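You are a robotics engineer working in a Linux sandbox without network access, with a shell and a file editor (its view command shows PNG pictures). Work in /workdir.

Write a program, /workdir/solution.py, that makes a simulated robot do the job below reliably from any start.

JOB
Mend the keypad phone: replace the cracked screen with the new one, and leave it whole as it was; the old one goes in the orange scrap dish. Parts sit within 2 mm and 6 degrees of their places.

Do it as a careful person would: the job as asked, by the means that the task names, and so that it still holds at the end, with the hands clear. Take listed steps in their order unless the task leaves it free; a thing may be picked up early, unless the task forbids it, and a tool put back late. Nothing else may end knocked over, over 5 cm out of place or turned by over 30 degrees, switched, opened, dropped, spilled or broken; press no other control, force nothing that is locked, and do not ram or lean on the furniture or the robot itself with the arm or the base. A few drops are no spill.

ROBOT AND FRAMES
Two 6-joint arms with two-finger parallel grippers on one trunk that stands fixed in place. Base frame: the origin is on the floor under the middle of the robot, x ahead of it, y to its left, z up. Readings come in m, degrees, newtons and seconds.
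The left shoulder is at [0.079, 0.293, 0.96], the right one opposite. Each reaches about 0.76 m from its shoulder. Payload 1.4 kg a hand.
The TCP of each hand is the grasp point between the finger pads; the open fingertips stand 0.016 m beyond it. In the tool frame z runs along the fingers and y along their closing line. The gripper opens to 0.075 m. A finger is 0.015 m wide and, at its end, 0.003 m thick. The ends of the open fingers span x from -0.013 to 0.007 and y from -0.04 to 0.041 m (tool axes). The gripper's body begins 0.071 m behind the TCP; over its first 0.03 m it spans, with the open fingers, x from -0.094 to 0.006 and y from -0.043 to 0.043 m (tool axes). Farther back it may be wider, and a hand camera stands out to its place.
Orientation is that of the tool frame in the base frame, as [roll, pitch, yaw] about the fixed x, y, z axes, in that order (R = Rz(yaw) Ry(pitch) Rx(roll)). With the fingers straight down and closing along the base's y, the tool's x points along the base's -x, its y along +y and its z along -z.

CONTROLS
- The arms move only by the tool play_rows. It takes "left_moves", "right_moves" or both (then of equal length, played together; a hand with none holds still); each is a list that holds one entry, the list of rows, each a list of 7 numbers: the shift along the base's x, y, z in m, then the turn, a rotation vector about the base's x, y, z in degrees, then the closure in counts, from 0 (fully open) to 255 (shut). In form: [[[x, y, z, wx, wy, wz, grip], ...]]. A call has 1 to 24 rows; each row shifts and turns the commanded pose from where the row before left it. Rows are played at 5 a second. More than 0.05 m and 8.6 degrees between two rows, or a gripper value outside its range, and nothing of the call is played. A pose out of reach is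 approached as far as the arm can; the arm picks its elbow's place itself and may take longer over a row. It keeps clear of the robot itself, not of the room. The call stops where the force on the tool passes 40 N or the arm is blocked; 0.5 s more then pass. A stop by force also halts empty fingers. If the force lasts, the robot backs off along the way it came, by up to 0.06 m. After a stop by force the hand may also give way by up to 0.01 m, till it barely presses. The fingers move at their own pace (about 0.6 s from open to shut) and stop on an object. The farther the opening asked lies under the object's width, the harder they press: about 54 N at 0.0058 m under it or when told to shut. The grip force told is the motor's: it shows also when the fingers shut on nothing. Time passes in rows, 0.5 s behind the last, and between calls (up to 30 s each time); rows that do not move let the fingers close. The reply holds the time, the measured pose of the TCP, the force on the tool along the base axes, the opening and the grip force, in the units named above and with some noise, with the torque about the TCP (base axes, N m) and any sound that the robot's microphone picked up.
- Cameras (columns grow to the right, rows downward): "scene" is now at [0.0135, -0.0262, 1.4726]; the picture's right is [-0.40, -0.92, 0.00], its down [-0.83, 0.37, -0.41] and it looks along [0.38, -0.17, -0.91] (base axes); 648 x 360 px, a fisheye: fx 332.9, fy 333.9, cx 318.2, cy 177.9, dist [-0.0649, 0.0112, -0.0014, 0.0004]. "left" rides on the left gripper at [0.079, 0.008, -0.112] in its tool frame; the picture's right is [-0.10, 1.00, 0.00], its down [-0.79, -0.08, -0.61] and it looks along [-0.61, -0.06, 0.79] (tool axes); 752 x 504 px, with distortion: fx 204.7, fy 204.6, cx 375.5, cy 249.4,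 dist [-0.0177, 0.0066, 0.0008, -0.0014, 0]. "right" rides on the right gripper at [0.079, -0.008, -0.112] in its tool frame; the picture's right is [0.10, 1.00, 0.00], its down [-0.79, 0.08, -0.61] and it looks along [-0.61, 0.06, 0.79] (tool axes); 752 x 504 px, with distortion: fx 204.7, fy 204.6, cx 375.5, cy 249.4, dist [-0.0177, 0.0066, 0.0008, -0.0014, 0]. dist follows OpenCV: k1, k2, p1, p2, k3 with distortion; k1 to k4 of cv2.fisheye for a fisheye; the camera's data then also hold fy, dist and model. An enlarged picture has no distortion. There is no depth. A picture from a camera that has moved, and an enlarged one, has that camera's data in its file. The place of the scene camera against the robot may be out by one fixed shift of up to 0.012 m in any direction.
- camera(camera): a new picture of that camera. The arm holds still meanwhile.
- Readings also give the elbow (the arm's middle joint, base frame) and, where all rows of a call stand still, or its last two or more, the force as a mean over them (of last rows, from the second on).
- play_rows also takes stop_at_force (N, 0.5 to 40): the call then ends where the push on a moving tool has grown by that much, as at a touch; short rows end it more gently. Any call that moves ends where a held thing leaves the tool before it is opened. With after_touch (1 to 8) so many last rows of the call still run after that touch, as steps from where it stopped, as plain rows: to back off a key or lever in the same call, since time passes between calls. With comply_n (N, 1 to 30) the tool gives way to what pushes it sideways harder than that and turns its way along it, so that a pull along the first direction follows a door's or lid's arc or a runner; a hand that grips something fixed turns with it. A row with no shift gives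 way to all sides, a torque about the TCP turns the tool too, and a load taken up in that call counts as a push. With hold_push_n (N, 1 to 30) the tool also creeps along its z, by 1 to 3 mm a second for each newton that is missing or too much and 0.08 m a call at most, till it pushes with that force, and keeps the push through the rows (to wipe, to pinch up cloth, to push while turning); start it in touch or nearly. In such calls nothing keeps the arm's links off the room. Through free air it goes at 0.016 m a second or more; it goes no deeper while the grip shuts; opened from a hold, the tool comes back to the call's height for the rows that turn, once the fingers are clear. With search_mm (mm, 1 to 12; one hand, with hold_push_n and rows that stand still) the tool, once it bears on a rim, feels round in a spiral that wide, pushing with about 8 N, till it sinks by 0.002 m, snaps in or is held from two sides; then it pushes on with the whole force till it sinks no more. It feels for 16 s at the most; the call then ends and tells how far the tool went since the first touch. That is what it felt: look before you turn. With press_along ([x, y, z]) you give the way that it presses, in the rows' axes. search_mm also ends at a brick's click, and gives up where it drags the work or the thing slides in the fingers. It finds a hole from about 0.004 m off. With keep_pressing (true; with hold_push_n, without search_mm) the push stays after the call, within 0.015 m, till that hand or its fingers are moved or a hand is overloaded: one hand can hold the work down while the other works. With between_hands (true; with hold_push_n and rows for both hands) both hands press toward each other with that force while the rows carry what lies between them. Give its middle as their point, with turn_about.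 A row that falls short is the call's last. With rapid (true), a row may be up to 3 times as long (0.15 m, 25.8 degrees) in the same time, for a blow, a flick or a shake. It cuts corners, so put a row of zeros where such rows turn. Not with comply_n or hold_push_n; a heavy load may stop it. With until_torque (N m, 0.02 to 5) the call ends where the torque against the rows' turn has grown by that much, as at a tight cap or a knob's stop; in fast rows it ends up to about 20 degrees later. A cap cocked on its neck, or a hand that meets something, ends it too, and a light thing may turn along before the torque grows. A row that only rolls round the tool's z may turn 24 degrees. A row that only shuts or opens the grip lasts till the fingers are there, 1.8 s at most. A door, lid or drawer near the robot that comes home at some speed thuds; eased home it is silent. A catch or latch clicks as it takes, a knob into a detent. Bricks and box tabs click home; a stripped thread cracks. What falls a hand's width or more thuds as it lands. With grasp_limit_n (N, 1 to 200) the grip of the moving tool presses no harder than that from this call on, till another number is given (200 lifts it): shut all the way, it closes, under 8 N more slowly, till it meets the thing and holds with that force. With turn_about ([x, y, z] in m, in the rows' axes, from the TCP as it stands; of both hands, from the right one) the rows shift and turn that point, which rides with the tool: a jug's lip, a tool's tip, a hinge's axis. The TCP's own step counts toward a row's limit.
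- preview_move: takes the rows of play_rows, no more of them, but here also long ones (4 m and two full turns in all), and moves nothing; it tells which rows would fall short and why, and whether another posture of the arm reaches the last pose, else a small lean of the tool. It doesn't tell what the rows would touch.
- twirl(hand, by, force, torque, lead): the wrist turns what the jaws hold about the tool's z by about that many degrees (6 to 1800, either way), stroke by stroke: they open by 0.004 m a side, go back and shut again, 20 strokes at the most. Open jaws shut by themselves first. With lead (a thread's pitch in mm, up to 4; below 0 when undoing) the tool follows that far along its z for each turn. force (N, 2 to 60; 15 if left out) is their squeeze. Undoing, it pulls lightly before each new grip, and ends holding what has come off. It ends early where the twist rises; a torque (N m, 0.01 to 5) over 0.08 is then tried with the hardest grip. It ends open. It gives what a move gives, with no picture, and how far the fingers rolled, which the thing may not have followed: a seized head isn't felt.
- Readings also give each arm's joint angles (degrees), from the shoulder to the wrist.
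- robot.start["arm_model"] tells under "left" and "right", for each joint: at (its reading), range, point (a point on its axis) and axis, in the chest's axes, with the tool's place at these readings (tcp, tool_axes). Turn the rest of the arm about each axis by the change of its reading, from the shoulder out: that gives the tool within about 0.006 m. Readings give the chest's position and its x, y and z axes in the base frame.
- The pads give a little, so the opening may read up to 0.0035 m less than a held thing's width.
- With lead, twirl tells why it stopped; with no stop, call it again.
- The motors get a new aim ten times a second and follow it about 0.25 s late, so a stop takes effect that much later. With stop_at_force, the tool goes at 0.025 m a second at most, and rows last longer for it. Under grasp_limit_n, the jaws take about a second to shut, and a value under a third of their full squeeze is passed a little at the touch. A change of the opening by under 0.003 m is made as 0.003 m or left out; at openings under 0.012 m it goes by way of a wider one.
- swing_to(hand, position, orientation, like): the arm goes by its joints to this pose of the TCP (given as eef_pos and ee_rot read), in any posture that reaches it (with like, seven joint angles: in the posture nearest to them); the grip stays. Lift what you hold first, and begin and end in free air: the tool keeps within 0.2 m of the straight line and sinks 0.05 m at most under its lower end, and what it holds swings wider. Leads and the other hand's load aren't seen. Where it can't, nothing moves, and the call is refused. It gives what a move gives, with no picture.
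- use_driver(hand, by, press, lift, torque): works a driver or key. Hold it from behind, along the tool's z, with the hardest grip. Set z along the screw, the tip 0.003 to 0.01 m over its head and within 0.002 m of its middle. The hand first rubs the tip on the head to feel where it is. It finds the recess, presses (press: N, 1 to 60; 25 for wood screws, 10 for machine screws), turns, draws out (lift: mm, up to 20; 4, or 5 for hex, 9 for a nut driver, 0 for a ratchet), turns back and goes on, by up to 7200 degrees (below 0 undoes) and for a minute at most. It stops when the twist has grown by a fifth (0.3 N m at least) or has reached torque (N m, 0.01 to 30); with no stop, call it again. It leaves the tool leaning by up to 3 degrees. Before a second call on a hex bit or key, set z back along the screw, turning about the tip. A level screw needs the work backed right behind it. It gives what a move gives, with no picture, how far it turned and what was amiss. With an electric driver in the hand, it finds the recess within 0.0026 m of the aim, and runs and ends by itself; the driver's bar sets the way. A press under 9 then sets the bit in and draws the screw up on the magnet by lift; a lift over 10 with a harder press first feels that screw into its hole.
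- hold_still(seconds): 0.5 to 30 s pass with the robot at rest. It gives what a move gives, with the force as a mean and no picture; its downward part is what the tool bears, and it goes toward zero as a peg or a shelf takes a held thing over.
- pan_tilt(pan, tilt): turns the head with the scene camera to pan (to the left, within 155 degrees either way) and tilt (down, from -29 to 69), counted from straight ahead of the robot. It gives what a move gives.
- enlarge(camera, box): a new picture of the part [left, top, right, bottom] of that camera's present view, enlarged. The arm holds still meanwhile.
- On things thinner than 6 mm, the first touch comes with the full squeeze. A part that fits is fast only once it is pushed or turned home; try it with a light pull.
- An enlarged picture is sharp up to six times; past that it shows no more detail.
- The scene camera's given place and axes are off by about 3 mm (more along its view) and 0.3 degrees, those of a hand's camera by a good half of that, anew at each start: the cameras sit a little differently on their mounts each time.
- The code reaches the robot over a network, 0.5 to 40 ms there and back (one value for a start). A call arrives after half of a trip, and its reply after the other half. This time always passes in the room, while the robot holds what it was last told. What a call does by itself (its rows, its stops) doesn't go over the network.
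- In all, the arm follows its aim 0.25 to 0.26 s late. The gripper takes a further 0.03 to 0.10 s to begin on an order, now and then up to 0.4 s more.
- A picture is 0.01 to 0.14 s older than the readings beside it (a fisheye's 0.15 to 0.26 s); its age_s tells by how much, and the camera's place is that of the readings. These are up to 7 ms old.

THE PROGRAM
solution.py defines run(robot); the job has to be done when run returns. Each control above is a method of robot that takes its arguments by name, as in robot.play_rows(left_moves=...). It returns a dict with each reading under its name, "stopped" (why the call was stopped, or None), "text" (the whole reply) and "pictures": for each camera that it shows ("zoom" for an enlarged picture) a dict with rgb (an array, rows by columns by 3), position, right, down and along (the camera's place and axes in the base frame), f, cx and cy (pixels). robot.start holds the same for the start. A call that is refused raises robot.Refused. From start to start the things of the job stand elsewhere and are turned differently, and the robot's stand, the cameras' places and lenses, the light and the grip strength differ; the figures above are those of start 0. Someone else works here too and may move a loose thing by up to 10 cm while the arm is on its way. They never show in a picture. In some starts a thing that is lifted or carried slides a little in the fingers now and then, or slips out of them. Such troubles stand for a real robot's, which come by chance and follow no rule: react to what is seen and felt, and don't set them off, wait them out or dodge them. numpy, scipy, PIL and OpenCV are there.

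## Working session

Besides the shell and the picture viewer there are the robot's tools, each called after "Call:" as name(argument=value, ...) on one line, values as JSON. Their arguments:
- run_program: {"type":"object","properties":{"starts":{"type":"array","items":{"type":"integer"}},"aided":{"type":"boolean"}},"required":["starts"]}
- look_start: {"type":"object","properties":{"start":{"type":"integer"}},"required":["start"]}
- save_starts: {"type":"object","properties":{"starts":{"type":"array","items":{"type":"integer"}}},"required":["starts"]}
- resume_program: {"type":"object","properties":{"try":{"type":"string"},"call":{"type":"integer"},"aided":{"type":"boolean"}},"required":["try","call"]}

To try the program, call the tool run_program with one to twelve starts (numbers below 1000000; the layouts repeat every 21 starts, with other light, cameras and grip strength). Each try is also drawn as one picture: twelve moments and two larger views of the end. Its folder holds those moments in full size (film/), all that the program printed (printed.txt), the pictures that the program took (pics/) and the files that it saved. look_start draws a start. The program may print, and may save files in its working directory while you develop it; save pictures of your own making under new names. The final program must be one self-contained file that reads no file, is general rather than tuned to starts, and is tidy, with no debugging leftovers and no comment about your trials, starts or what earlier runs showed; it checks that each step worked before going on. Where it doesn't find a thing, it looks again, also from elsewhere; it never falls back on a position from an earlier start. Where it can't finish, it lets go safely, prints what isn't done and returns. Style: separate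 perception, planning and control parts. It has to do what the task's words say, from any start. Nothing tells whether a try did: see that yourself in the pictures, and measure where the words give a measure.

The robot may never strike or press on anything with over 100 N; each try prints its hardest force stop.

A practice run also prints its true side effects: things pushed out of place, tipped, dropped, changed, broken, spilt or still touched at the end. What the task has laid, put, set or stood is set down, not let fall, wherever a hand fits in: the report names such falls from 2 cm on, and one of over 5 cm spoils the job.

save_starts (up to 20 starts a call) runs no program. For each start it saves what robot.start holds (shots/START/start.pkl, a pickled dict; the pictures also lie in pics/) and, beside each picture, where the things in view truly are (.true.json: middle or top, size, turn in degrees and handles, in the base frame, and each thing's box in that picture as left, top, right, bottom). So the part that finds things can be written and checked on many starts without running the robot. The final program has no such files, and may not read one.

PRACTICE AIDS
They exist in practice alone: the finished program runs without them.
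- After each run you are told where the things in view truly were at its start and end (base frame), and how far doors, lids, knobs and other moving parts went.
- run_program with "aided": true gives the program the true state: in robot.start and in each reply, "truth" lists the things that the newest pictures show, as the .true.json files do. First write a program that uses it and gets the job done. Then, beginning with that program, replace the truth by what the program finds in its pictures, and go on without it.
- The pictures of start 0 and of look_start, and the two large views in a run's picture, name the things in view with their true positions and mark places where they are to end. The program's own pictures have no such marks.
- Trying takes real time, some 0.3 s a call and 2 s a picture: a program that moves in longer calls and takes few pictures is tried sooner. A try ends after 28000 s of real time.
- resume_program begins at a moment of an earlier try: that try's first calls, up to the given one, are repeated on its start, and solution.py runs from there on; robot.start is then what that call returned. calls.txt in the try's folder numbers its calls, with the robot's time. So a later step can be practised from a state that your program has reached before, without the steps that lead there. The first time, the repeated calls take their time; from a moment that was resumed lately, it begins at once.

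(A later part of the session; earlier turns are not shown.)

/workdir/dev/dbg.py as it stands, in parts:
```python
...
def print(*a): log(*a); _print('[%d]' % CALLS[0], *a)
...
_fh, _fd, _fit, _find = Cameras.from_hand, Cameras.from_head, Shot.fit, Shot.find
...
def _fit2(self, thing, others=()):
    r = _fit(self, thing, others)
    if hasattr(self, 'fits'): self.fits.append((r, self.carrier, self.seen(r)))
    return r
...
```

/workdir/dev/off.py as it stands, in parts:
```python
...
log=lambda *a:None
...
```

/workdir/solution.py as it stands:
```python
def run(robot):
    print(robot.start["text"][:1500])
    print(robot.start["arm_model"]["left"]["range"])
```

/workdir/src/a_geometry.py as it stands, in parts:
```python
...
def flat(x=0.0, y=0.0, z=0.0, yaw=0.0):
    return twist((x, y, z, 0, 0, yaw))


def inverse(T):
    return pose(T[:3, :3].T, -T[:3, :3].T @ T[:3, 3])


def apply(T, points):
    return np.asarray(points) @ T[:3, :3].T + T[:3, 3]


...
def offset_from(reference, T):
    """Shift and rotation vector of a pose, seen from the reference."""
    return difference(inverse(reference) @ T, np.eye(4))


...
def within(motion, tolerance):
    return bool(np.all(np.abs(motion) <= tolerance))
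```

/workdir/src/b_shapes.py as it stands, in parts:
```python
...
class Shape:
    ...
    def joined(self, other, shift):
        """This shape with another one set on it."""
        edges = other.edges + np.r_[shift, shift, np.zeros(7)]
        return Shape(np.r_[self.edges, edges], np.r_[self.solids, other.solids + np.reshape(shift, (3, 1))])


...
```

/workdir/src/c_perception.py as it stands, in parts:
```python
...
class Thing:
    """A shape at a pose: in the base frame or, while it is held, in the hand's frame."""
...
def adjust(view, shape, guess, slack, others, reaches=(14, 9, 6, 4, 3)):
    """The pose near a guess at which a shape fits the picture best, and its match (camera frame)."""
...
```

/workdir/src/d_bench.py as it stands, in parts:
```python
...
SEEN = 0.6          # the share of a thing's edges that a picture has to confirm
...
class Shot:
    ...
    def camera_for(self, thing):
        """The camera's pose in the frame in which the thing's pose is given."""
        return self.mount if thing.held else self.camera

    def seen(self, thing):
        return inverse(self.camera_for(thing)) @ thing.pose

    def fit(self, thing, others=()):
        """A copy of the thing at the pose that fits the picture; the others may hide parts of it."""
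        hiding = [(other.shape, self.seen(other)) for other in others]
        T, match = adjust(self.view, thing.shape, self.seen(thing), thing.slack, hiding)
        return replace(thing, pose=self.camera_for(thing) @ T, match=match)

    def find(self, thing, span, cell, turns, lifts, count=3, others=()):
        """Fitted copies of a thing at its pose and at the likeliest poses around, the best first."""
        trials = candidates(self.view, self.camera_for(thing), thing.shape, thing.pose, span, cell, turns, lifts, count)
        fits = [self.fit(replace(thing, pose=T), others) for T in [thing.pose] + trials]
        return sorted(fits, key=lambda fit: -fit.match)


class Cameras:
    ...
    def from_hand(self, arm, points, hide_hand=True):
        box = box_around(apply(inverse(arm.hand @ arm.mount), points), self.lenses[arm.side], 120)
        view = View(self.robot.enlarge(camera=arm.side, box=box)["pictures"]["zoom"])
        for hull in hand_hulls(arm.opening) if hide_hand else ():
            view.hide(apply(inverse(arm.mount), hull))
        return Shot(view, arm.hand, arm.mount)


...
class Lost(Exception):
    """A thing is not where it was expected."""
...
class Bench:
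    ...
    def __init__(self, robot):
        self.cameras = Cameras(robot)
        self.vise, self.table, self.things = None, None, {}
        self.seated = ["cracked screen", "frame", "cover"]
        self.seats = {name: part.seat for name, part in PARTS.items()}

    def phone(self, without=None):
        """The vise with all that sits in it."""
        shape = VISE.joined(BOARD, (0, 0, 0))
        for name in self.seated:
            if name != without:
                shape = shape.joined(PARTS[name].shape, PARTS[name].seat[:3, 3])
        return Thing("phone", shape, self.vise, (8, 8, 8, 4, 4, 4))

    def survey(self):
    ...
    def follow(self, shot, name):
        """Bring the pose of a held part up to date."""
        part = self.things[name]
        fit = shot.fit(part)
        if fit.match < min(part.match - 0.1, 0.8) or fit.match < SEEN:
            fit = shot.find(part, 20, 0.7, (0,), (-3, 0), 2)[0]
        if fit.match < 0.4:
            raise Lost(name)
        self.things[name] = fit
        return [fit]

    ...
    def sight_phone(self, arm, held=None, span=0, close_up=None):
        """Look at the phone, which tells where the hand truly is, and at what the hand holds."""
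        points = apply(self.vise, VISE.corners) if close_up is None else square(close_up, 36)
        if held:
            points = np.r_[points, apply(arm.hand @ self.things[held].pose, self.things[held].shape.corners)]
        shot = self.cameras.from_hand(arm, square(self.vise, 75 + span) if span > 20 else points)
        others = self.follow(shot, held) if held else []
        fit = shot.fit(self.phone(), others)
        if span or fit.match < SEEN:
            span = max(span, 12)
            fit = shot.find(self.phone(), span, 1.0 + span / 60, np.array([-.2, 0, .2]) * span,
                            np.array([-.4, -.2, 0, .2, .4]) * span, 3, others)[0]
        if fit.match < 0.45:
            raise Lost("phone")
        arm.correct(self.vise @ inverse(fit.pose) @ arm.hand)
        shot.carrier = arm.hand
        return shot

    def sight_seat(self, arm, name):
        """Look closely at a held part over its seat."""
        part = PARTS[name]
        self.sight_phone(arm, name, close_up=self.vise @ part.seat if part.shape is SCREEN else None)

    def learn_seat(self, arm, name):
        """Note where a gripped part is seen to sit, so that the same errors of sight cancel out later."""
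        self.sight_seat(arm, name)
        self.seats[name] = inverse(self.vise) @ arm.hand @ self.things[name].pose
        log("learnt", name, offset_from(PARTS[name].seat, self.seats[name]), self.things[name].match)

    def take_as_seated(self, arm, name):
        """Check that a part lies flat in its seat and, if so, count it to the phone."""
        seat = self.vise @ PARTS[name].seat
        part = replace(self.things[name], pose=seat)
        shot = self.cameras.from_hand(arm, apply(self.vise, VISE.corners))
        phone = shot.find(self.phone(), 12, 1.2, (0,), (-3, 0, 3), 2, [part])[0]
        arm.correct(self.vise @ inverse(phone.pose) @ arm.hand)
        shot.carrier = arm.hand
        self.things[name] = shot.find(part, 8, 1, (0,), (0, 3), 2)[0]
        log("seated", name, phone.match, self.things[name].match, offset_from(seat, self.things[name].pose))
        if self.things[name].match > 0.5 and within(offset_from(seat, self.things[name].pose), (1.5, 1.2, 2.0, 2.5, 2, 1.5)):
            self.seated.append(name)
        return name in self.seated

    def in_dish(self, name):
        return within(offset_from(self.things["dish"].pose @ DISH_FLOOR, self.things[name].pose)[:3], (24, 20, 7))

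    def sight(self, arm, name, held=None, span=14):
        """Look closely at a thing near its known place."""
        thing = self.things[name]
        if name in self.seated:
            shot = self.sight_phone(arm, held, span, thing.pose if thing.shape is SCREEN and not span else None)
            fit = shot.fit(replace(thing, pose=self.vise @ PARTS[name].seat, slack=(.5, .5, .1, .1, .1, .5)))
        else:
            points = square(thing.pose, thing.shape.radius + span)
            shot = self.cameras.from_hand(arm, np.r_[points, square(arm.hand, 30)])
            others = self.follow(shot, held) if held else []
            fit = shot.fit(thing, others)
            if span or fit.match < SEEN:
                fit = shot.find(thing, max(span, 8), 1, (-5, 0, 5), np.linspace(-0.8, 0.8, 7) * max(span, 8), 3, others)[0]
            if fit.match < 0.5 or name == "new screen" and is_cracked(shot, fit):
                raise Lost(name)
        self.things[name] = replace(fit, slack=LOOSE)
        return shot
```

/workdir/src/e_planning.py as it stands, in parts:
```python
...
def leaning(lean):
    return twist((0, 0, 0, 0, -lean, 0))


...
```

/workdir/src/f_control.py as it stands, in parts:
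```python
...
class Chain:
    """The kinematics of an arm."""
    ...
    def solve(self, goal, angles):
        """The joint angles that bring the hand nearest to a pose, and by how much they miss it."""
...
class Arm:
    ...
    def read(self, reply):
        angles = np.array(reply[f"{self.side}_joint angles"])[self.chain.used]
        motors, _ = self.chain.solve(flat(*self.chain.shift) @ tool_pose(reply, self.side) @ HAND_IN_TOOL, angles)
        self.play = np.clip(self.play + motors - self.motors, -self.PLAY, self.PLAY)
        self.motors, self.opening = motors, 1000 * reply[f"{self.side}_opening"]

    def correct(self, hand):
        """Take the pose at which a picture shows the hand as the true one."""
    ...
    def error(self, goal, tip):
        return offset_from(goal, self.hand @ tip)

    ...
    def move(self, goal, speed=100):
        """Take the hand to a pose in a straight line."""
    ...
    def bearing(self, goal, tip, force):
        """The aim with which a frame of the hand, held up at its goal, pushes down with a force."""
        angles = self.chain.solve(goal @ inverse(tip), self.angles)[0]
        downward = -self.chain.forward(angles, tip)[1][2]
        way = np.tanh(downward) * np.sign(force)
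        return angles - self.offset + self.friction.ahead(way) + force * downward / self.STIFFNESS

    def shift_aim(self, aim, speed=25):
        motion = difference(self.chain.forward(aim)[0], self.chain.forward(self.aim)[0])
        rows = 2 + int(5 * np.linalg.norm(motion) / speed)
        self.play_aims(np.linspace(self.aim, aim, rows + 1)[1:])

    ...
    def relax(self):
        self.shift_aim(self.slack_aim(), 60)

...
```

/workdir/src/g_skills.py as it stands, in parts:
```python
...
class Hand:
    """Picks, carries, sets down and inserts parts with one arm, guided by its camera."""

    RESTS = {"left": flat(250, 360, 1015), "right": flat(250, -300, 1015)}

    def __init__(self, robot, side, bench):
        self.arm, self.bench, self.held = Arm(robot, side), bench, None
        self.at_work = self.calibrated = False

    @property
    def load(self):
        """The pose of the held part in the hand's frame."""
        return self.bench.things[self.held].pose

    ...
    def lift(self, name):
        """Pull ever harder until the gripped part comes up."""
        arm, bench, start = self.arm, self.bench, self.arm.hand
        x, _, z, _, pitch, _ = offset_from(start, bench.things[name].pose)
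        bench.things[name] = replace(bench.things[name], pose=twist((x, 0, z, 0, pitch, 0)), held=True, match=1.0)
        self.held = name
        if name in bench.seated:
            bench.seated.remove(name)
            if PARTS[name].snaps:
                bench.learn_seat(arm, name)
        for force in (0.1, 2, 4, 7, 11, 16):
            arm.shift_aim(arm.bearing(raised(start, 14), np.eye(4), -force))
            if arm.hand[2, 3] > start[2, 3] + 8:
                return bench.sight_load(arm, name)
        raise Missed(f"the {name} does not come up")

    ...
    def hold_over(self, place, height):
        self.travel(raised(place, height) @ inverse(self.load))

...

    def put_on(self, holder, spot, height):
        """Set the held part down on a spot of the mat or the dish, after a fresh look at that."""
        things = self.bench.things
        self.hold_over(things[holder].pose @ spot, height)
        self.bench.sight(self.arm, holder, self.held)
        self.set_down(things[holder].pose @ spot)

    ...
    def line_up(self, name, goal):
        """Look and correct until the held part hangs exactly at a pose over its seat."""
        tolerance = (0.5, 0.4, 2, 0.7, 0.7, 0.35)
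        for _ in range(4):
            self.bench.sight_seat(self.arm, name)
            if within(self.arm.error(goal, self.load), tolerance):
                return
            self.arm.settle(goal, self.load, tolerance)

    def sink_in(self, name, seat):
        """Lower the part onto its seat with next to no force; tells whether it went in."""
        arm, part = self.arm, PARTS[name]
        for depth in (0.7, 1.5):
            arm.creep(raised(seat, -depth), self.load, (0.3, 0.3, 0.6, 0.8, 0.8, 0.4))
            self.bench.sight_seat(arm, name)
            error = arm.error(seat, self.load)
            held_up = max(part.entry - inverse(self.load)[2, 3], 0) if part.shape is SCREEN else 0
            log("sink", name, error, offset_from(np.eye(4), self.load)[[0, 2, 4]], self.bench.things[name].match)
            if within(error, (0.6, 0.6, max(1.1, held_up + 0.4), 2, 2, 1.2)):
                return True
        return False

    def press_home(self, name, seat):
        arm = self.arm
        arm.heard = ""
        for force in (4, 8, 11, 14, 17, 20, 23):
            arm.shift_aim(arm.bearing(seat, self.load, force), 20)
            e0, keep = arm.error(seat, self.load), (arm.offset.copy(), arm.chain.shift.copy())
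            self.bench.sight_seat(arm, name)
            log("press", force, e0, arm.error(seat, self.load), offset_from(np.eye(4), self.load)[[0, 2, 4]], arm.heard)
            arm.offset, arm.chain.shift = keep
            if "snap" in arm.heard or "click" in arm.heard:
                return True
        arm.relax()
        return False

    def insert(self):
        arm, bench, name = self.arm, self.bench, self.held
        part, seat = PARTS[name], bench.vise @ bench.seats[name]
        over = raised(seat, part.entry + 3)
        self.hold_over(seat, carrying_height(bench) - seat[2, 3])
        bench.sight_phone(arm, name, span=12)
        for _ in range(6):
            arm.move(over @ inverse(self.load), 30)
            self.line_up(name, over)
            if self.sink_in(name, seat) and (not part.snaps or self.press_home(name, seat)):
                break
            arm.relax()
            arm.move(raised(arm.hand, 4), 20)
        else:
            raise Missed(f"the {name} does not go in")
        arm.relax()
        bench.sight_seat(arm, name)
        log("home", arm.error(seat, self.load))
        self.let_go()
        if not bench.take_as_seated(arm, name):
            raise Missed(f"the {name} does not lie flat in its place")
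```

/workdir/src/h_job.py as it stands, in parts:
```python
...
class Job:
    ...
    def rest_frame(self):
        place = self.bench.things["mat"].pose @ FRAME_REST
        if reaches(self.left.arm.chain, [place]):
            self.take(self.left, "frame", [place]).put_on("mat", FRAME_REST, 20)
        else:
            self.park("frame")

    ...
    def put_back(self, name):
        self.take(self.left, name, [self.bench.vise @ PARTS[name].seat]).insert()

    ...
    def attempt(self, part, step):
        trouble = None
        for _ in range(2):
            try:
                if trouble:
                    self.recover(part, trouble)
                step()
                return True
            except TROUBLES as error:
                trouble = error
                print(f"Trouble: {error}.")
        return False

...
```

```bash
cd /workdir && cat dev/build.sh dev/dbg.py dev/draw.py dev/res.sh dev/e5.py dev/off.py; ls dev runs | head -100
```

```text
#!/bin/bash
# usage: build.sh [extra files...]
cd /workdir; cat src/*.py "$@" > solution.py

import pickle, time, base64, zlib
np.set_printoptions(precision=2, suppress=True, linewidth=200)
CALLS = [0]
LOG = open('log.txt', 'w')
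_print = print
def log(*a): _print('[%d]' % CALLS[0], *[round(x, 2) if isinstance(x, float) else x for x in a], file=LOG, flush=True)
def print(*a): log(*a); _print('[%d]' % CALLS[0], *a)
class Counted:
    def __init__(s, robot): s._r = robot; s.start = robot.start; s.Refused = robot.Refused; s.last = robot.start
    def __getattr__(s, n):
        f = getattr(s._r, n)
        def g(**k):
            CALLS[0] += 1; s.last = r = f(**k); return r
        return g
SHOTS, META = [], []
def _dump(): _flush(); pickle.dump(META, open('meta.pkl', 'wb'))
_fh, _fd, _fit, _find = Cameras.from_hand, Cameras.from_head, Shot.fit, Shot.find
def _flush():
    while SHOTS:
        sh = SHOTS.pop(0); best = {}
        for t, carrier, T in sh.fits:
            if t.match >= best.get(t.name, (t,))[0].match: best[t.name] = (t, T)
        META.append(dict(call=sh.call, mount=sh.mount, carrier=sh.carrier, f=sh.view.f, centre=sh.view.centre, clear=np.packbits(sh.view.clear), fits={k: (T, t.match, t.held) for k, (t, T) in best.items()}))
        s2 = Shot(sh.view, np.eye(4)); ths = [replace(t, pose=T, held=False) for t, T in best.values()]
        cv2.imwrite('v%03d.jpg' % sh.call, draw(s2, ths, text=str(sh.call))[:, :, ::-1])
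def _new(f):
    def g(*a, **k):
        _flush(); sh = f(*a, **k); sh.fits = []; sh.call = CALLS[0]; SHOTS.append(sh); return sh
    return g
Cameras.from_hand, Cameras.from_head = _new(_fh), _new(_fd)
def _fit2(self, thing, others=()):
    r = _fit(self, thing, others)
    if hasattr(self, 'fits'): self.fits.append((r, self.carrier, self.seen(r)))
    return r
Shot.fit = _fit2
def freeze(job):
    bench = job.bench
    d = dict(calls=CALLS[0], steps=job.left_steps, side=job.hand.arm.side, bench=dict(rest={k: v for k, v in bench.__dict__.items() if k not in ('cameras', 'things')}, things={k: (t.pose, t.held, t.match) for k, t in bench.things.items()},
             lenses={k: {a: (b.shape if a == 'rgb' else b) for a, b in v.items()} for k, v in bench.cameras.lenses.items()}),
             hands=[dict(hand={k: v for k, v in h.__dict__.items() if k not in ('arm', 'bench')}, chain=h.arm.chain.__dict__, friction=h.arm.friction.__dict__, arm={k: v for k, v in h.arm.__dict__.items() if k not in ('robot', 'chain', 'friction')}) for h in (job.left, job.right)])
    open('state%03d.txt' % CALLS[0], 'w').write(base64.b64encode(zlib.compress(pickle.dumps(d))).decode())
def thaw(robot, text):
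    d = pickle.loads(zlib.decompress(base64.b64decode(text))); CALLS[0] = d['calls']; b = d['bench']
    new = lambda c, dd: (lambda o: (o.__dict__.update(dd), o)[1])(c.__new__(c))
    lenses = {k: {a: (np.zeros(x) if a == 'rgb' else x) for a, x in v.items()} for k, v in b['lenses'].items()}
    shapes = dict(mat=MAT, dish=DISH, keypad=KEYPAD, **{k: p.shape for k, p in PARTS.items() if k != 'keypad'})
    bench = new(Bench, dict(b['rest'], cameras=new(Cameras, dict(robot=robot, lenses=lenses)),
                            things={k: Thing(k, shapes[k], p, LOOSE, h, m) for k, (p, h, m) in b['things'].items()}))
    hands = {h['arm']['side']: new(Hand, dict(h['hand'], bench=bench, arm=new(Arm, dict(h['arm'], robot=robot, chain=new(Chain, h['chain']), friction=new(Friction, h['friction']))))) for h in d['hands']}
    g = globals(); B, H = Bench, Hand
    g['Bench'], g['Hand'] = (lambda r: bench), (lambda r, side, b: hands[side])
    job = Job(robot); g['Bench'], g['Hand'] = B, H
    job.hand = hands[d['side']]; job.steps = job.steps[len(job.steps) - d['steps']:]
    return job
def run(robot):
    robot = Counted(robot); job = thaw(robot, STATE) if 'STATE' in globals() else Job(robot)
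    def wrap(i, text, f):
        def g(*a):
            job.left_steps = n - i; log('==', text, robot.last.get('time_s'))
            if job.bench.vise is not None: freeze(job)
            return f(*a)
        return g
    n = len(job.steps); job.steps = [(*s[:-1], wrap(i, s[0], s[-1])) for i, s in enumerate(job.steps)]
    try: job.run()
    finally: _dump(); log('cpu', time.process_time())

np.set_printoptions(precision=2, suppress=True, linewidth=200)
def draw(shot, things=(), carrier=None, text=''):
    v = shot.view
    im = (np.clip(cv2.cvtColor(v.lab, cv2.COLOR_Lab2RGB), 0, 1) * 255).astype(np.uint8)
    cs, _ = cv2.findContours(v.clear, cv2.RETR_LIST, cv2.CHAIN_APPROX_SIMPLE); cv2.drawContours(im, cs, -1, (160, 160, 0), 1)
    carrier = shot.carrier if carrier is None else carrier
    placed = [(t.shape, inverse(shot.mount if t.held else carrier @ shot.mount) @ t.pose) for t in things]
    for i, (shape, T) in enumerate(placed):
        tr = Trace(v, shape, T, placed[:i] + placed[i + 1:], 3)
        if not len(tr.points): continue
        miss, w, _ = tr.compare(T)
        for (x, y), m, ww in zip(tr.base, miss, w):
            cv2.circle(im, (int(x * 16), int(y * 16)), 20, (0, 255, 255) if abs(m) < 1.3 and ww > 0 else (255, 0, 255), -1, cv2.LINE_AA, 4)
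    cv2.putText(im, text + ' ' + ' '.join('%s %.2f' % (t.name[:6], t.match) for t in things), (5, 18), 0, .55, (0, 255, 0), 1, cv2.LINE_AA)
    return im
#!/bin/bash
# usage: res.sh run state [script]
cd /workdir; echo "STATE='$(cat runs/$1/state$2.txt)'" > /tmp/state.py; dev/build.sh dev/draw.py dev/dbg.py /tmp/state.py $3
def run(robot):
    robot = Counted(robot); job = thaw(robot, STATE); L, bench = job.left, job.bench; arm = L.arm
    job.left_steps = 2
    def ph(self, name, seat):
        freeze(job)
        arm.heard = ""
        for force in (4, 8, 11, 14, 17, 20):
            arm.shift_aim(arm.bearing(seat, self.load, force), 15)
            f = robot.last['left_force']
            e0 = arm.error(seat, self.load)
            off, sh = arm.offset.copy(), arm.chain.shift.copy()
            bench.sight_seat(arm, name)
            log("press", force, f, e0, arm.error(seat, self.load), offset_from(np.eye(4), self.load)[[0, 2, 4]], arm.heard)
            arm.offset, arm.chain.shift = off, sh
        arm.relax()
        raise SystemExit
    Hand.press_home = ph
    try: job.put_back("frame")
    except SystemExit: pass
    _flush()
import pickle,glob,time,sys,json
for f in sorted(glob.glob('/workdir/src/*.py')): exec(compile(open(f).read(),f,'exec'))
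exec(open('/workdir/dev/draw.py').read())
from PIL import Image
log=lambda *a:None
def shots(run):
    M=pickle.load(open(f'/workdir/runs/{run}/meta.pkl','rb')); fs=sorted(glob.glob(f'/workdir/runs/{run}/pics/*zoom.png'),key=lambda f:int(f.split('/')[-1].split('_')[0]))
    for m,f in zip(M,fs): m['file']=f; m['run']=run
    return M
def mk(m):
    v=View(dict(rgb=np.array(Image.open(m['file']).convert('RGB')),f=m['f'],cx=m['centre'][0],cy=m['centre'][1]))
    v.clear=np.unpackbits(m['clear'])[:v.clear.size].reshape(v.clear.shape)
    return Shot(v,np.eye(4))
def steps(run):
    return [(int(l.split(']')[0][1:]),l.split('== ')[1].rsplit(' ',1)[0]) for l in open(f'/workdir/runs/{run}/log.txt') if '==' in l]
def montage(ims,cols,out='/tmp/m.png',W=2000):
    h=max(i.shape[0] for i in ims); w=max(i.shape[1] for i in ims); rows=-(-len(ims)//cols)
    M=np.zeros((h*rows,w*cols,3),np.uint8)
    for k,i in enumerate(ims): M[k//cols*h:k//cols*h+i.shape[0],k%cols*w:k%cols*w+i.shape[1]]=i
    if M.shape[1]>W: M=cv2.resize(M,None,fx=W/M.shape[1],fy=W/M.shape[1],interpolation=cv2.INTER_AREA)
    cv2.imwrite(out,M[:,:,::-1])
dev:
ba.py
ba2.py
ba3.py
base.py
build.sh
dbg.py
draw.py
dv.py
e1.py
e2.py
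e3.py
e4.py
e5.py
exp.py
kin.py
mk.sh
mont.py
off.py
ortho.py
res.sh
t1.py
t10.py
t11.py
t12.py
t13.py
t14.py
t15.py
t16.py
t17.py
t18.py
t19.py
t2.py
t3.py
t4.py
t5.py
t6.py
t7.py
t8.py
t9.py
vis.py

runs:
002_start1
003_start0
004_start2
005_start2
006_start2
007_start2
008_start2
009_start2
010_start2
011_start2
012_start2
013_start2
014_start2
015_start2
016_start2
017_start2
018_start0
018_start1
018_start3
018_start4
018_start5
018_start6
018_start7
018_start8
019_start0
020_start0
021_start0
022_start0
023_start0
024_start0
025_start0
026_start0
027_start0
028_start0
029_start0
030_start0
031_start0
031_start1
032_start0
033_start0
034_start0
034_start1
034_start2
034_start3
035_start0
036_start0
```

View /workdir/start0/pics/000_scene.png

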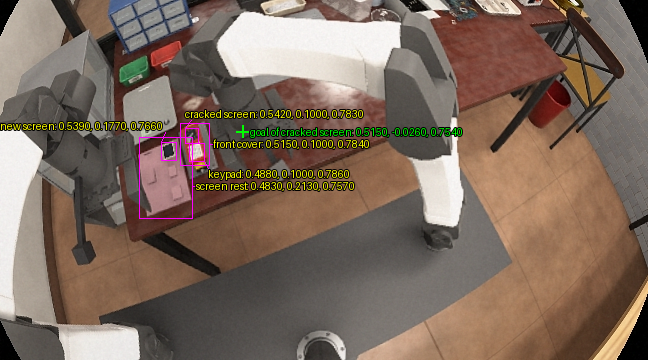

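```bash
cd /workdir && ls runs/034_start0 | head -30; ls runs/034_start0/film; cat runs/034_start0/log.txt; cat runs/034_start0/printed.txt | head -40
```

```text
calls.txt
film
film.png
log.txt
meta.pkl
pics
printed.txt
solution.py
state006.txt
state017.txt
state050.txt
state077.txt
state102.txt
state197.txt
state210.txt
state263.txt
v005.jpg
v006.jpg
v008.jpg
v011.jpg
v013.jpg
v015.jpg
v017.jpg
v021.jpg
v023.jpg
v030.jpg
v037.jpg
v039.jpg
v044.jpg
v050.jpg
00_0s.png
01_22s.png
02_46s.png
03_74s.png
04_101s.png
05_136s.png
06_161s.png
07_204s.png
08_255s.png
09_316s.png
10_391s.png
11_470s.png
[0] == find the things 0.0
[6] == check the hand's camera None
[17] == take off the cover None
[27] grip cover 47.0 0.84 [ 0.81 -0.08 -0.05  0.03  0.34  0.09] [-0.67  0.54 -2.3   0.07  0.53  0.18]
[36] grip cover 47.0 2.38 [-2.    1.2  -3.15  0.12  0.16  0.03] [-1.26  0.66 -0.74  0.16  0.26  0.04]
[37] learnt cover [ 0.09 -0.14  2.17  0.15  0.2  -0.2 ] 0.89
[46] touch cover [-1.64 -0.68  0.23 -0.27  0.29 -0.23]
[50] == take off the frame None
[60] grip frame 42.6 2.3 [-0.31  0.45 -0.11  0.09  0.44  0.19] [-0.31  0.04  0.03 -0.05  0.43  0.25]
[61] learnt frame [ 0.01 -0.22 -0.16  0.1  -0.16  0.01] 0.74
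[73] touch frame [-0.57  0.17 -0.04 -0.06  0.31  0.1 ]
[77] == put the cracked screen in the dish None
[89] grip cracked screen 33.1 1.16 [-0.08 -0.67 -0.24  0.12  0.17 -0.33] [-0.22 -1.71 -0.3  -0.22  0.18 -0.32]
[98] touch cracked screen [-0.96  0.21 -0.9   0.07  0.03 -0.05]
[102] == put in the new screen None
[114] grip new screen 33.1 1.8 [-0.75  0.49  0.38  0.13  1.91 -0.11] [-0.58  0.23  0.2   0.03  1.9   0.02]
[141] sink new screen [ 1.48  0.06  2.58 -0.1  -1.    0.06] [ 2.86 -3.02 27.13] 0.69
[143] sink new screen [ 1.93 -0.51  2.43 -0.24 -1.19 -0.  ] [ 2.91 -3.1  27.01] 0.68
[151] sink new screen [ 1.72 -0.78  2.69 -0.35 -0.47 -0.06] [ 2.99 -3.2  26.92] 0.68
[153] sink new screen [ 1.84 -0.9   1.53 -0.26 -3.88  0.15] [ 3.33 -2.67 23.44] 0.67
[159] sink new screen [ 0.72 -0.24  2.86 -0.26 -0.78  0.03] [ 3.42 -2.68 22.95] 0.68
[161] sink new screen [ 1.5  -0.49  2.73 -0.26 -0.73 -0.04] [ 3.45 -2.74 22.93] 0.7
[167] sink new screen [ 1.31 -0.45  2.97  0.01 -0.49 -0.04] [ 3.5  -2.74 22.69] 0.68
[169] sink new screen [ 1.52 -0.56  2.8  -0.04 -0.8  -0.05] [ 3.53 -2.71 22.43] 0.7
[175] sink new screen [ 1.09 -0.06  3.23  0.19 -0.09  0.01] [ 3.47 -2.62 22.36] 0.64
[177] sink new screen [ 0.99 -0.93  3.11  0.09 -1.7   0.43] [ 3.12 -1.42 20.59] 0.69
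[192] sink new screen [ 0.64 -1.23  3.71  0.11 -0.82 -0.21] [ 2.79 -0.67 20.09] 0.74
[194] sink new screen [ 6.6  -2.01  1.63 -0.38 -0.33 -0.76] [ 5.87 -2.6  20.78] 0.62
[196] Trouble: the new screen does not go in.
[197] == put in the new screen 314.3
[203] sink new screen [ 0.19 -0.46  1.38 -0.33 -0.11  0.08] [ 5.89 -2.6  20.69] 0.63
[205] home [-0.73 -0.04  1.4  -0.27  0.03  0.06]
[210] seated new screen 0.92 0.96 [-0.32  0.24 -0.03 -0.21  0.48 -0.03]
[210] == press the frame back on None
[220] grip frame 42.6 3.05 [ 0.48  0.12  0.54  0.04 -0.08 -0.23] [ 0.74  0.11  0.86  0.03 -0.07 -0.16]
[232] sink frame [ 0.1  -0.15  1.2   0.04 -0.54 -0.06] [ 6.99 -4.06 24.22] 0.78
[234] sink frame [ 0.45 -0.32  1.22  0.09 -0.72 -0.09] [ 6.95 -4.06 24.25] 0.79
[248] sink frame [ 0.44 -0.26  1.09 -0.1   0.06 -0.07] [ 6.96 -4.06 24.25] 0.78
[250] press 4 [ 0.06 -0.05  1.03 -0.15 -0.06 -0.1 ] [ 0.37 -0.27  1.   -0.08  0.12 -0.08] [ 6.94 -3.99 24.24] 
[252] press 8 [-0.34  0.52  0.17 -0.05 -0.14 -0.03] [-0.76 -0.37  1.    0.05 -0.35 -0.12] [ 6.94 -4.02 24.27] 
[254] press 11 [-0.62  0.66 -0.57 -0.02 -0.04 -0.03] [-0.75 -0.36  0.84 -0.05 -0.42 -0.07] [ 6.92 -3.99 24.26] 
[256] press 14 [-1.22  1.1  -1.7   0.17  0.38  0.07] [-1.12 -0.1   0.02  0.09  0.02 -0.05] [ 6.94 -4.   24.33] snap
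[258] home [ 0.1  -0.01 -0.01 -0.04  0.01 -0.02]
[263] seated frame 0.85 0.85 [ 0.23 -0.2  -0.56  0.24 -0.36 -0.02]
[263] == press the cover back on None
[277] grip cover 47.0 3.07 [-0.51 -1.17 -0.15  0.11  0.68 -0.1 ] [-0.64 -1.27 -0.07  0.18  0.65 -0.17]
[294] sink cover [ 0.14 -0.22  0.72  0.37 -0.72  0.04] [ 2.93 -4.   23.51] 0.86
[296] press 4 [-1.42 -0.8  -2.34 -0.03  0.06 -0.02] [-1.5   0.24 -1.27 -0.44 -0.13  0.26] [ 2.98 -4.   23.5 ] 
[298] press 8 [-1.51 -0.62 -2.65  0.09  0.14 -0.06] [-0.32  0.11 -1.44 -0.28  0.71  0.02] [ 2.98 -3.99 23.5 ] 
[300] press 11 [-1.44 -0.68 -2.87  0.15  0.26 -0.07] [-1.02  0.04 -1.43 -0.34 -0.08  0.09] [ 2.97 -3.97 23.49] 
[302] press 14 [-1.71 -0.55 -3.27  0.12  0.25 -0.07] [-0.93 -0.   -1.54 -0.3  -0.14  0.05] [ 2.97 -3.97 23.5 ] 
[304] press 17 [-2.56  0.34 -4.7   0.14  0.08 -0.05] [-1.49  0.17 -2.34 -0.44 -0.27  0.04] [ 2.94 -3.74 23.59] snap
[306] home [-0.57  0.22 -2.31 -0.54  0.75  0.  ]
[311] seated cover 0.86 0.96 [-0.3   0.14 -0.1  -0.49  0.73 -0.14]
[313] Trouble: out of reach.
[315] Trouble: out of reach.
[315] The phone is mended.
[315] cpu 25.12
[196] Trouble: the new screen does not go in.
[313] Trouble: out of reach.
[315] Trouble: out of reach.
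[315] The phone is mended.
```

View /workdir/runs/034_start0/film.png

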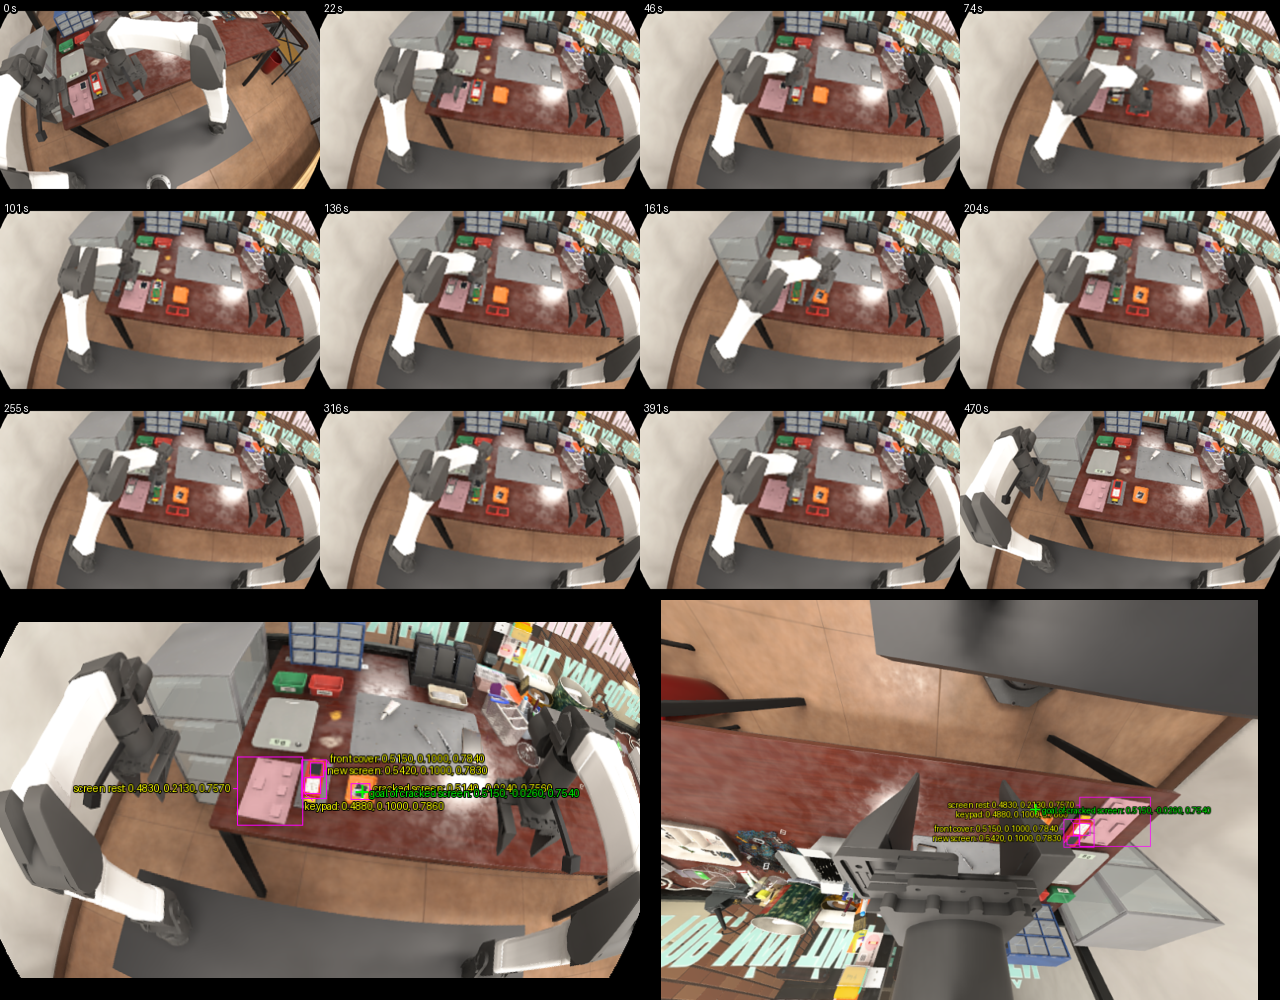

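```bash
cd /workdir && python - <<'EOF'
import re
def sub(f, a, b, n=1):
    s = open(f).read(); assert a in s, (f, a); open(f, 'w').write(s.replace(a, b, n))
f='src/d_bench.py'
sub(f, '''    def fit(self, thing, others=()):
        """A copy of the thing at the pose that fits the picture; the others may hide parts of it."""
        hiding = [(other.shape, self.seen(other)) for other in others]
        T, match = adjust(self.view, thing.shape, self.seen(thing), thing.slack, hiding)
        return replace(thing, pose=self.camera_for(thing) @ T, match=match)
''', '''    def fit(self, thing, others=(), method=adjust):
        """A copy of the thing at the pose that fits the picture; the others may hide parts of it."""
        hiding = [(other.shape, self.seen(other)) for other in others]
        T, match = method(self.view, thing.shape, self.seen(thing), thing.slack, hiding)
        return replace(thing, pose=self.camera_for(thing) @ T, match=match)

    def refine(self, thing, others=()):
        return self.fit(thing, others, adjust_thoroughly)
''')
sub(f, '''        self.seats = {name: part.seat for name, part in PARTS.items()}

    def phone(self, without=None):
        """The vise with all that sits in it."""
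        shape = VISE.joined(BOARD, (0, 0, 0))
        for name in self.seated:
            if name != without:
                shape = shape.joined(PARTS[name].shape, PARTS[name].seat[:3, 3])
        return Thing("phone", shape, self.vise, (8, 8, 8, 4, 4, 4))
''', '''
    def phone(self, under=None):
        """The vise with the phone's uppermost layer, as far as that shows under a given part."""
        shape = VISE
        if under is None or not PARTS[under].snaps:
            if "frame" not in self.seated:
                shape = shape.joined(BOARD, (0, 0, 0))
            for name in self.seated[-1:]:
                shape = shape.joined(PARTS[name].shape, PARTS[name].seat[:3, 3])
        return Thing("phone", shape, self.vise, (8, 8, 8, 4, 4, 4))
''')
sub(f, '''        fit = shot.fit(part)
        if fit.match < min(part.match - 0.1, 0.8) or fit.match < SEEN:
            fit = shot.find(part, 20, 0.7, (0,), (-3, 0), 2)[0]
''', '''        fit = shot.refine(part)
        if fit.match < max(min(part.match - 0.1, 0.75), SEEN):
            fit = shot.refine(shot.find(fit, 20, 0.7, (0,), (-3, 0), 2)[0])
''')
sub(f, '''        fit = shot.fit(self.phone(), others)
        if span or fit.match < SEEN:
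            span = max(span, 12)
            fit = shot.find(self.phone(), span, 1.0 + span / 60, np.array([-.2, 0, .2]) * span,
                            np.array([-.4, -.2, 0, .2, .4]) * span, 3, others)[0]
        if fit.match < 0.45:
            raise Lost("phone")
        arm.correct(self.vise @ inverse(fit.pose) @ arm.hand)
        shot.carrier = arm.hand
        return shot
''', '''        self.place_hand(arm, shot, self.phone(held), span, others)
        return shot

    def place_hand(self, arm, shot, phone, span, others):
        """The vise is fixed, so where a picture shows it tells where the hand truly is."""
        fit = None if span else shot.refine(phone, others)
        if span or fit.match < SEEN:
            span = max(span, 12)
            turns, lifts = np.linspace(-0.2, 0.2, 3) * span, np.linspace(-0.4, 0.4, 5) * span
            fit = shot.refine(shot.find(phone, span, 1.0 + span / 60, turns, lifts, 3, others)[0], others)
        if fit.match < 0.45:
            raise Lost("phone")
        arm.correct(self.vise @ inverse(fit.pose) @ arm.hand)
        shot.carrier = arm.hand
''')
s=open(f).read()
a=s.index('    def learn_seat'); b=s.index('    def in_dish')
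s=s[:a]+'''    def take_as_seated(self, arm, name):
        """Check that a part lies flat in its seat and, if so, count it to the phone."""
        seat = self.vise @ PARTS[name].seat
        part = replace(self.things[name], pose=seat)
        shot = self.cameras.from_hand(arm, apply(self.vise, VISE.corners))
        self.place_hand(arm, shot, self.phone(name), 12, [part])
        self.things[name] = part = shot.refine(shot.find(part, 8, 1, (0,), (0, 3), 2)[0])
        log("seated", name, part.match, offset_from(seat, part.pose))
        if part.match > 0.5 and within(offset_from(seat, part.pose), (1.5, 1.2, 1.5, 2.5, 2, 1.5)):
            self.seated.append(name)
        return name in self.seated

'''+s[b:]
open(f,'w').write(s)
sub(f, '''            fit = shot.fit(thing, others)
            if span or fit.match < SEEN:
                fit = shot.find(thing, max(span, 8), 1, (-5, 0, 5), np.linspace(-0.8, 0.8, 7) * max(span, 8), 3, others)[0]
''', '''            fit = None if span else shot.refine(thing, others)
            if span or fit.match < SEEN:
                span = max(span, 8)
                fit = shot.find(thing, span, 1, (-5, 0, 5), np.linspace(-0.8, 0.8, 7) * span, 3, others)[0]
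                fit = shot.refine(fit, others)
''')
f='src/g_skills.py'
sub(f, '''            bench.seated.remove(name)
            if PARTS[name].snaps:
                bench.learn_seat(arm, name)
''', '''            bench.seated.remove(name)
''')
sub(f, "bench.vise @ bench.seats[name]", "bench.vise @ PARTS[name].seat")
sub(f, '''        for force in (4, 8, 11, 14, 17, 20, 23):
            arm.shift_aim(arm.bearing(seat, self.load, force), 20)
            e0, keep = arm.error(seat, self.load), (arm.offset.copy(), arm.chain.shift.copy())
            self.bench.sight_seat(arm, name)
            log("press", force, e0, arm.error(seat, self.load), offset_from(np.eye(4), self.load)[[0, 2, 4]], arm.heard)
            arm.offset, arm.chain.shift = keep
''', '''        for force in (5, 10, 14, 17, 20, 23):
            arm.shift_aim(arm.bearing(seat, self.load, force), 20)
            log("press", force, arm.error(seat, self.load), arm.heard)
''')
sub(f, '''        arm.relax()
        bench.sight_seat(arm, name)
        log("home", arm.error(seat, self.load))
''', '')
sub(f, "max(1.1, held_up + 0.4)", "max(1.7 if part.snaps else 1.1, held_up + 0.4)")
sub(f, "for _ in range(6):\n            arm.move(over", "for _ in range(10):\n            arm.move(over")
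sub(f, '''        self.hold_over(things[holder].pose @ spot, height)
        self.bench.sight(self.arm, holder, self.held)
''', '''        self.hold_over(flat(x=-back) @ things[holder].pose @ spot, height)
        self.bench.sight(self.arm, holder, self.held)
''')
sub(f, "def put_on(self, holder, spot, height):", "def put_on(self, holder, spot, height, back=0):")
sub('src/h_job.py', 'put_on("mat", FRAME_REST, 20)', 'put_on("mat", FRAME_REST, 28, 70)')
sub('src/h_job.py', 'for _ in range(2):', 'for _ in range(4):')
sub('dev/dbg.py', '''def _fit2(self, thing, others=()):
    r = _fit(self, thing, others)''', '''def _fit2(self, thing, others=(), method=adjust):
    r = _fit(self, thing, others, method)''')
EOF
cat > /tmp/rest.py <<'EOF'
exec(open('/workdir/dev/off.py').read())
st=pickle.load(open('/workdir/shots/0/start.pkl','rb'))
for side,sg in (('left',1),('right',-1)):
    ch=Chain(st,side)
    for p in [(250,360 if sg>0 else -300,1015,0),(250,360 if sg>0 else -300,1000,12),(260,360 if sg>0 else -300,990,15)]:
        a,m=ch.solve(flat(*p[:3])@leaning(p[3]),ch.zero); print(side,p,a,m)
for s in range(20):
    st=pickle.load(open(f'/workdir/shots/{s}/start.pkl','rb'))
    print(s, st['left_eef_pos'], st['right_eef_pos'], st['chest position'])
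EOF
python /tmp/rest.py
```

```text
left (250, 360, 1015, 0) [-14.09  -4.54  97.39  87.15  90.   -14.07] 4.8390936128281943e-05
left (250, 360, 1000, 12) [-16.67 -16.11 109.11  75.49  86.59 -16.32] 8.608298844809648e-05
left (260, 360, 990, 15) [-16.66 -17.26 112.34  70.52  85.75 -16.11] 9.113846803561345e-05
right (250, -300, 1015, 0) [ 0.02 -6.09 98.8  87.29 90.    0.  ] 0.0011214842890688284
right (250, -300, 1000, 12) [  0.02 -18.11 110.52  75.59  90.01   0.  ] 0.002457889776921048
right (260, -300, 990, 15) [  0.02 -19.31 113.75  70.55  90.01   0.  ] 0.0022687901821947737
0 [0.2631, 0.2034, 1.0343] [0.2744, -0.0328, 0.9764] [-0.0, -0.0, 0.9599]
1 [0.2961, 0.2617, 1.0051] [0.2655, -0.0675, 0.9763] [0.0, -0.0, 0.96]
2 [0.2983, 0.1488, 1.0193] [0.2535, -0.1002, 1.0305] [0.0002, -0.0, 0.9601]
3 [0.3088, 0.2435, 0.976] [0.2716, 0.0029, 0.9766] [0.0001, -0.0, 0.96]
4 [0.3269, 0.2202, 1.0058] [0.2727, -0.0151, 0.9766] [0.0001, 0.0, 0.9601]
5 [0.3347, 0.2101, 0.9761] [0.3141, -0.1127, 0.9763] [0.0, -0.0001, 0.9602]
6 [0.3329, 0.213, 0.996] [0.2695, -0.0373, 0.9765] [0.0001, 0.0, 0.9601]
7 [0.2954, 0.2624, 0.9759] [0.2687, -0.0456, 0.9764] [0.0, -0.0, 0.9599]
8 [0.327, 0.2288, 1.0227] [0.2721, -0.023, 0.976] [-0.0, 0.0, 0.96]
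9 [0.3445, 0.1953, 0.9761] [0.2636, -0.0753, 0.9758] [-0.0001, -0.0, 0.9599]
10 [0.3153, 0.1011, 0.9769] [0.2555, -0.093, 1.0016] [0.0001, 0.0001, 0.96]
11 [0.3053, 0.1378, 0.9763] [0.3159, -0.1198, 0.976] [-0.0001, 0.0001, 0.9598]
12 [0.3, 0.2585, 1.0102] [0.2705, -0.0438, 0.9759] [-0.0, -0.0, 0.96]
13 [0.3186, 0.2361, 1.0269] [0.2716, -0.0376, 0.9754] [0.0, 0.0001, 0.96]
14 [0.3048, 0.1408, 0.9761] [0.2653, -0.0652, 0.9761] [0.0, -0.0002, 0.96]
15 [0.2483, 0.1119, 1.029] [0.2913, -0.1631, 0.9969] [-0.0001, -0.0001, 0.96]
16 [0.3375, 0.2083, 0.976] [0.3184, -0.1004, 0.9764] [0.0, 0.0002, 0.96]
17 [0.2992, 0.15, 0.9765] [0.258, -0.094, 1.0254] [0.0, 0.0002, 0.9599]
18 [0.3346, 0.2087, 0.9759] [0.2661, -0.0605, 0.9762] [0.0, -0.0, 0.9601]
19 [0.3174, 0.1081, 0.976] [0.2803, -0.1809, 1.0327] [-0.0001, 0.0, 0.9601]
```

```bash
cd /workdir && python - <<'EOF'
def sub(f, a, b, n=1):
    s = open(f).read(); assert a in s, (f, a); open(f, 'w').write(s.replace(a, b, n))
sub('src/g_skills.py', 'RESTS = {"left": flat(250, 360, 1015), "right": flat(250, -300, 1015)}', 'RESTS = {"left": flat(260, 360, 1015) @ leaning(8), "right": flat(260, -300, 1015) @ leaning(8)}')
EOF
cat > /tmp/surv.py <<'EOF'
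exec(open('/workdir/dev/off.py').read())
# head survey on recorded pictures
for run in sorted(glob.glob('/workdir/runs/034*'))+sorted(glob.glob('/workdir/runs/018*')):
    print(run, [f.split('/')[-1] for f in sorted(glob.glob(run+'/pics/*'))[:8]])
EOF
python /tmp/surv.py; dev/build.sh dev/draw.py dev/dbg.py; python -c "import solution"; rm -f log.txt
```

```text
/workdir/runs/034_start0 ['000_left.json', '000_left.png', '000_right.json', '000_right.png', '000_scene.json', '000_scene.png', '005_scene.json', '005_scene.png']
/workdir/runs/034_start1 ['000_left.json', '000_left.png', '000_right.json', '000_right.png', '000_scene.json', '000_scene.png', '005_scene.json', '005_scene.png']
/workdir/runs/034_start2 ['000_left.json', '000_left.png', '000_right.json', '000_right.png', '000_scene.json', '000_scene.png', '005_scene.json', '005_scene.png']
/workdir/runs/034_start3 ['000_left.json', '000_left.png', '000_right.json', '000_right.png', '000_scene.json', '000_scene.png', '005_scene.json', '005_scene.png']
/workdir/runs/018_start0 ['000_left.json', '000_left.png', '000_right.json', '000_right.png', '000_scene.json', '000_scene.png', '005_scene.json', '005_scene.png']
/workdir/runs/018_start1 ['000_left.json', '000_left.png', '000_right.json', '000_right.png', '000_scene.json', '000_scene.png', '005_scene.json', '005_scene.png']
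/workdir/runs/018_start3 ['000_left.json', '000_left.png', '000_right.json', '000_right.png', '000_scene.json', '000_scene.png', '005_scene.json', '005_scene.png']
/workdir/runs/018_start4 ['000_left.json', '000_left.png', '000_right.json', '000_right.png', '000_scene.json', '000_scene.png', '005_scene.json', '005_scene.png']
/workdir/runs/018_start5 ['000_left.json', '000_left.png', '000_right.json', '000_right.png', '000_scene.json', '000_scene.png', '005_scene.json', '005_scene.png']
/workdir/runs/018_start6 ['000_left.json', '000_left.png', '000_right.json', '000_right.png', '000_scene.json', '000_scene.png', '005_scene.json', '005_scene.png']
/workdir/runs/018_start7 ['000_left.json', '000_left.png', '000_right.json', '000_right.png', '000_scene.json', '000_scene.png', '005_scene.json', '005_scene.png']
/workdir/runs/018_start8 ['000_left.json', '000_left.png', '000_right.json', '000_right.png', '000_scene.json', '000_scene.png', '005_scene.json', '005_scene.png']
```

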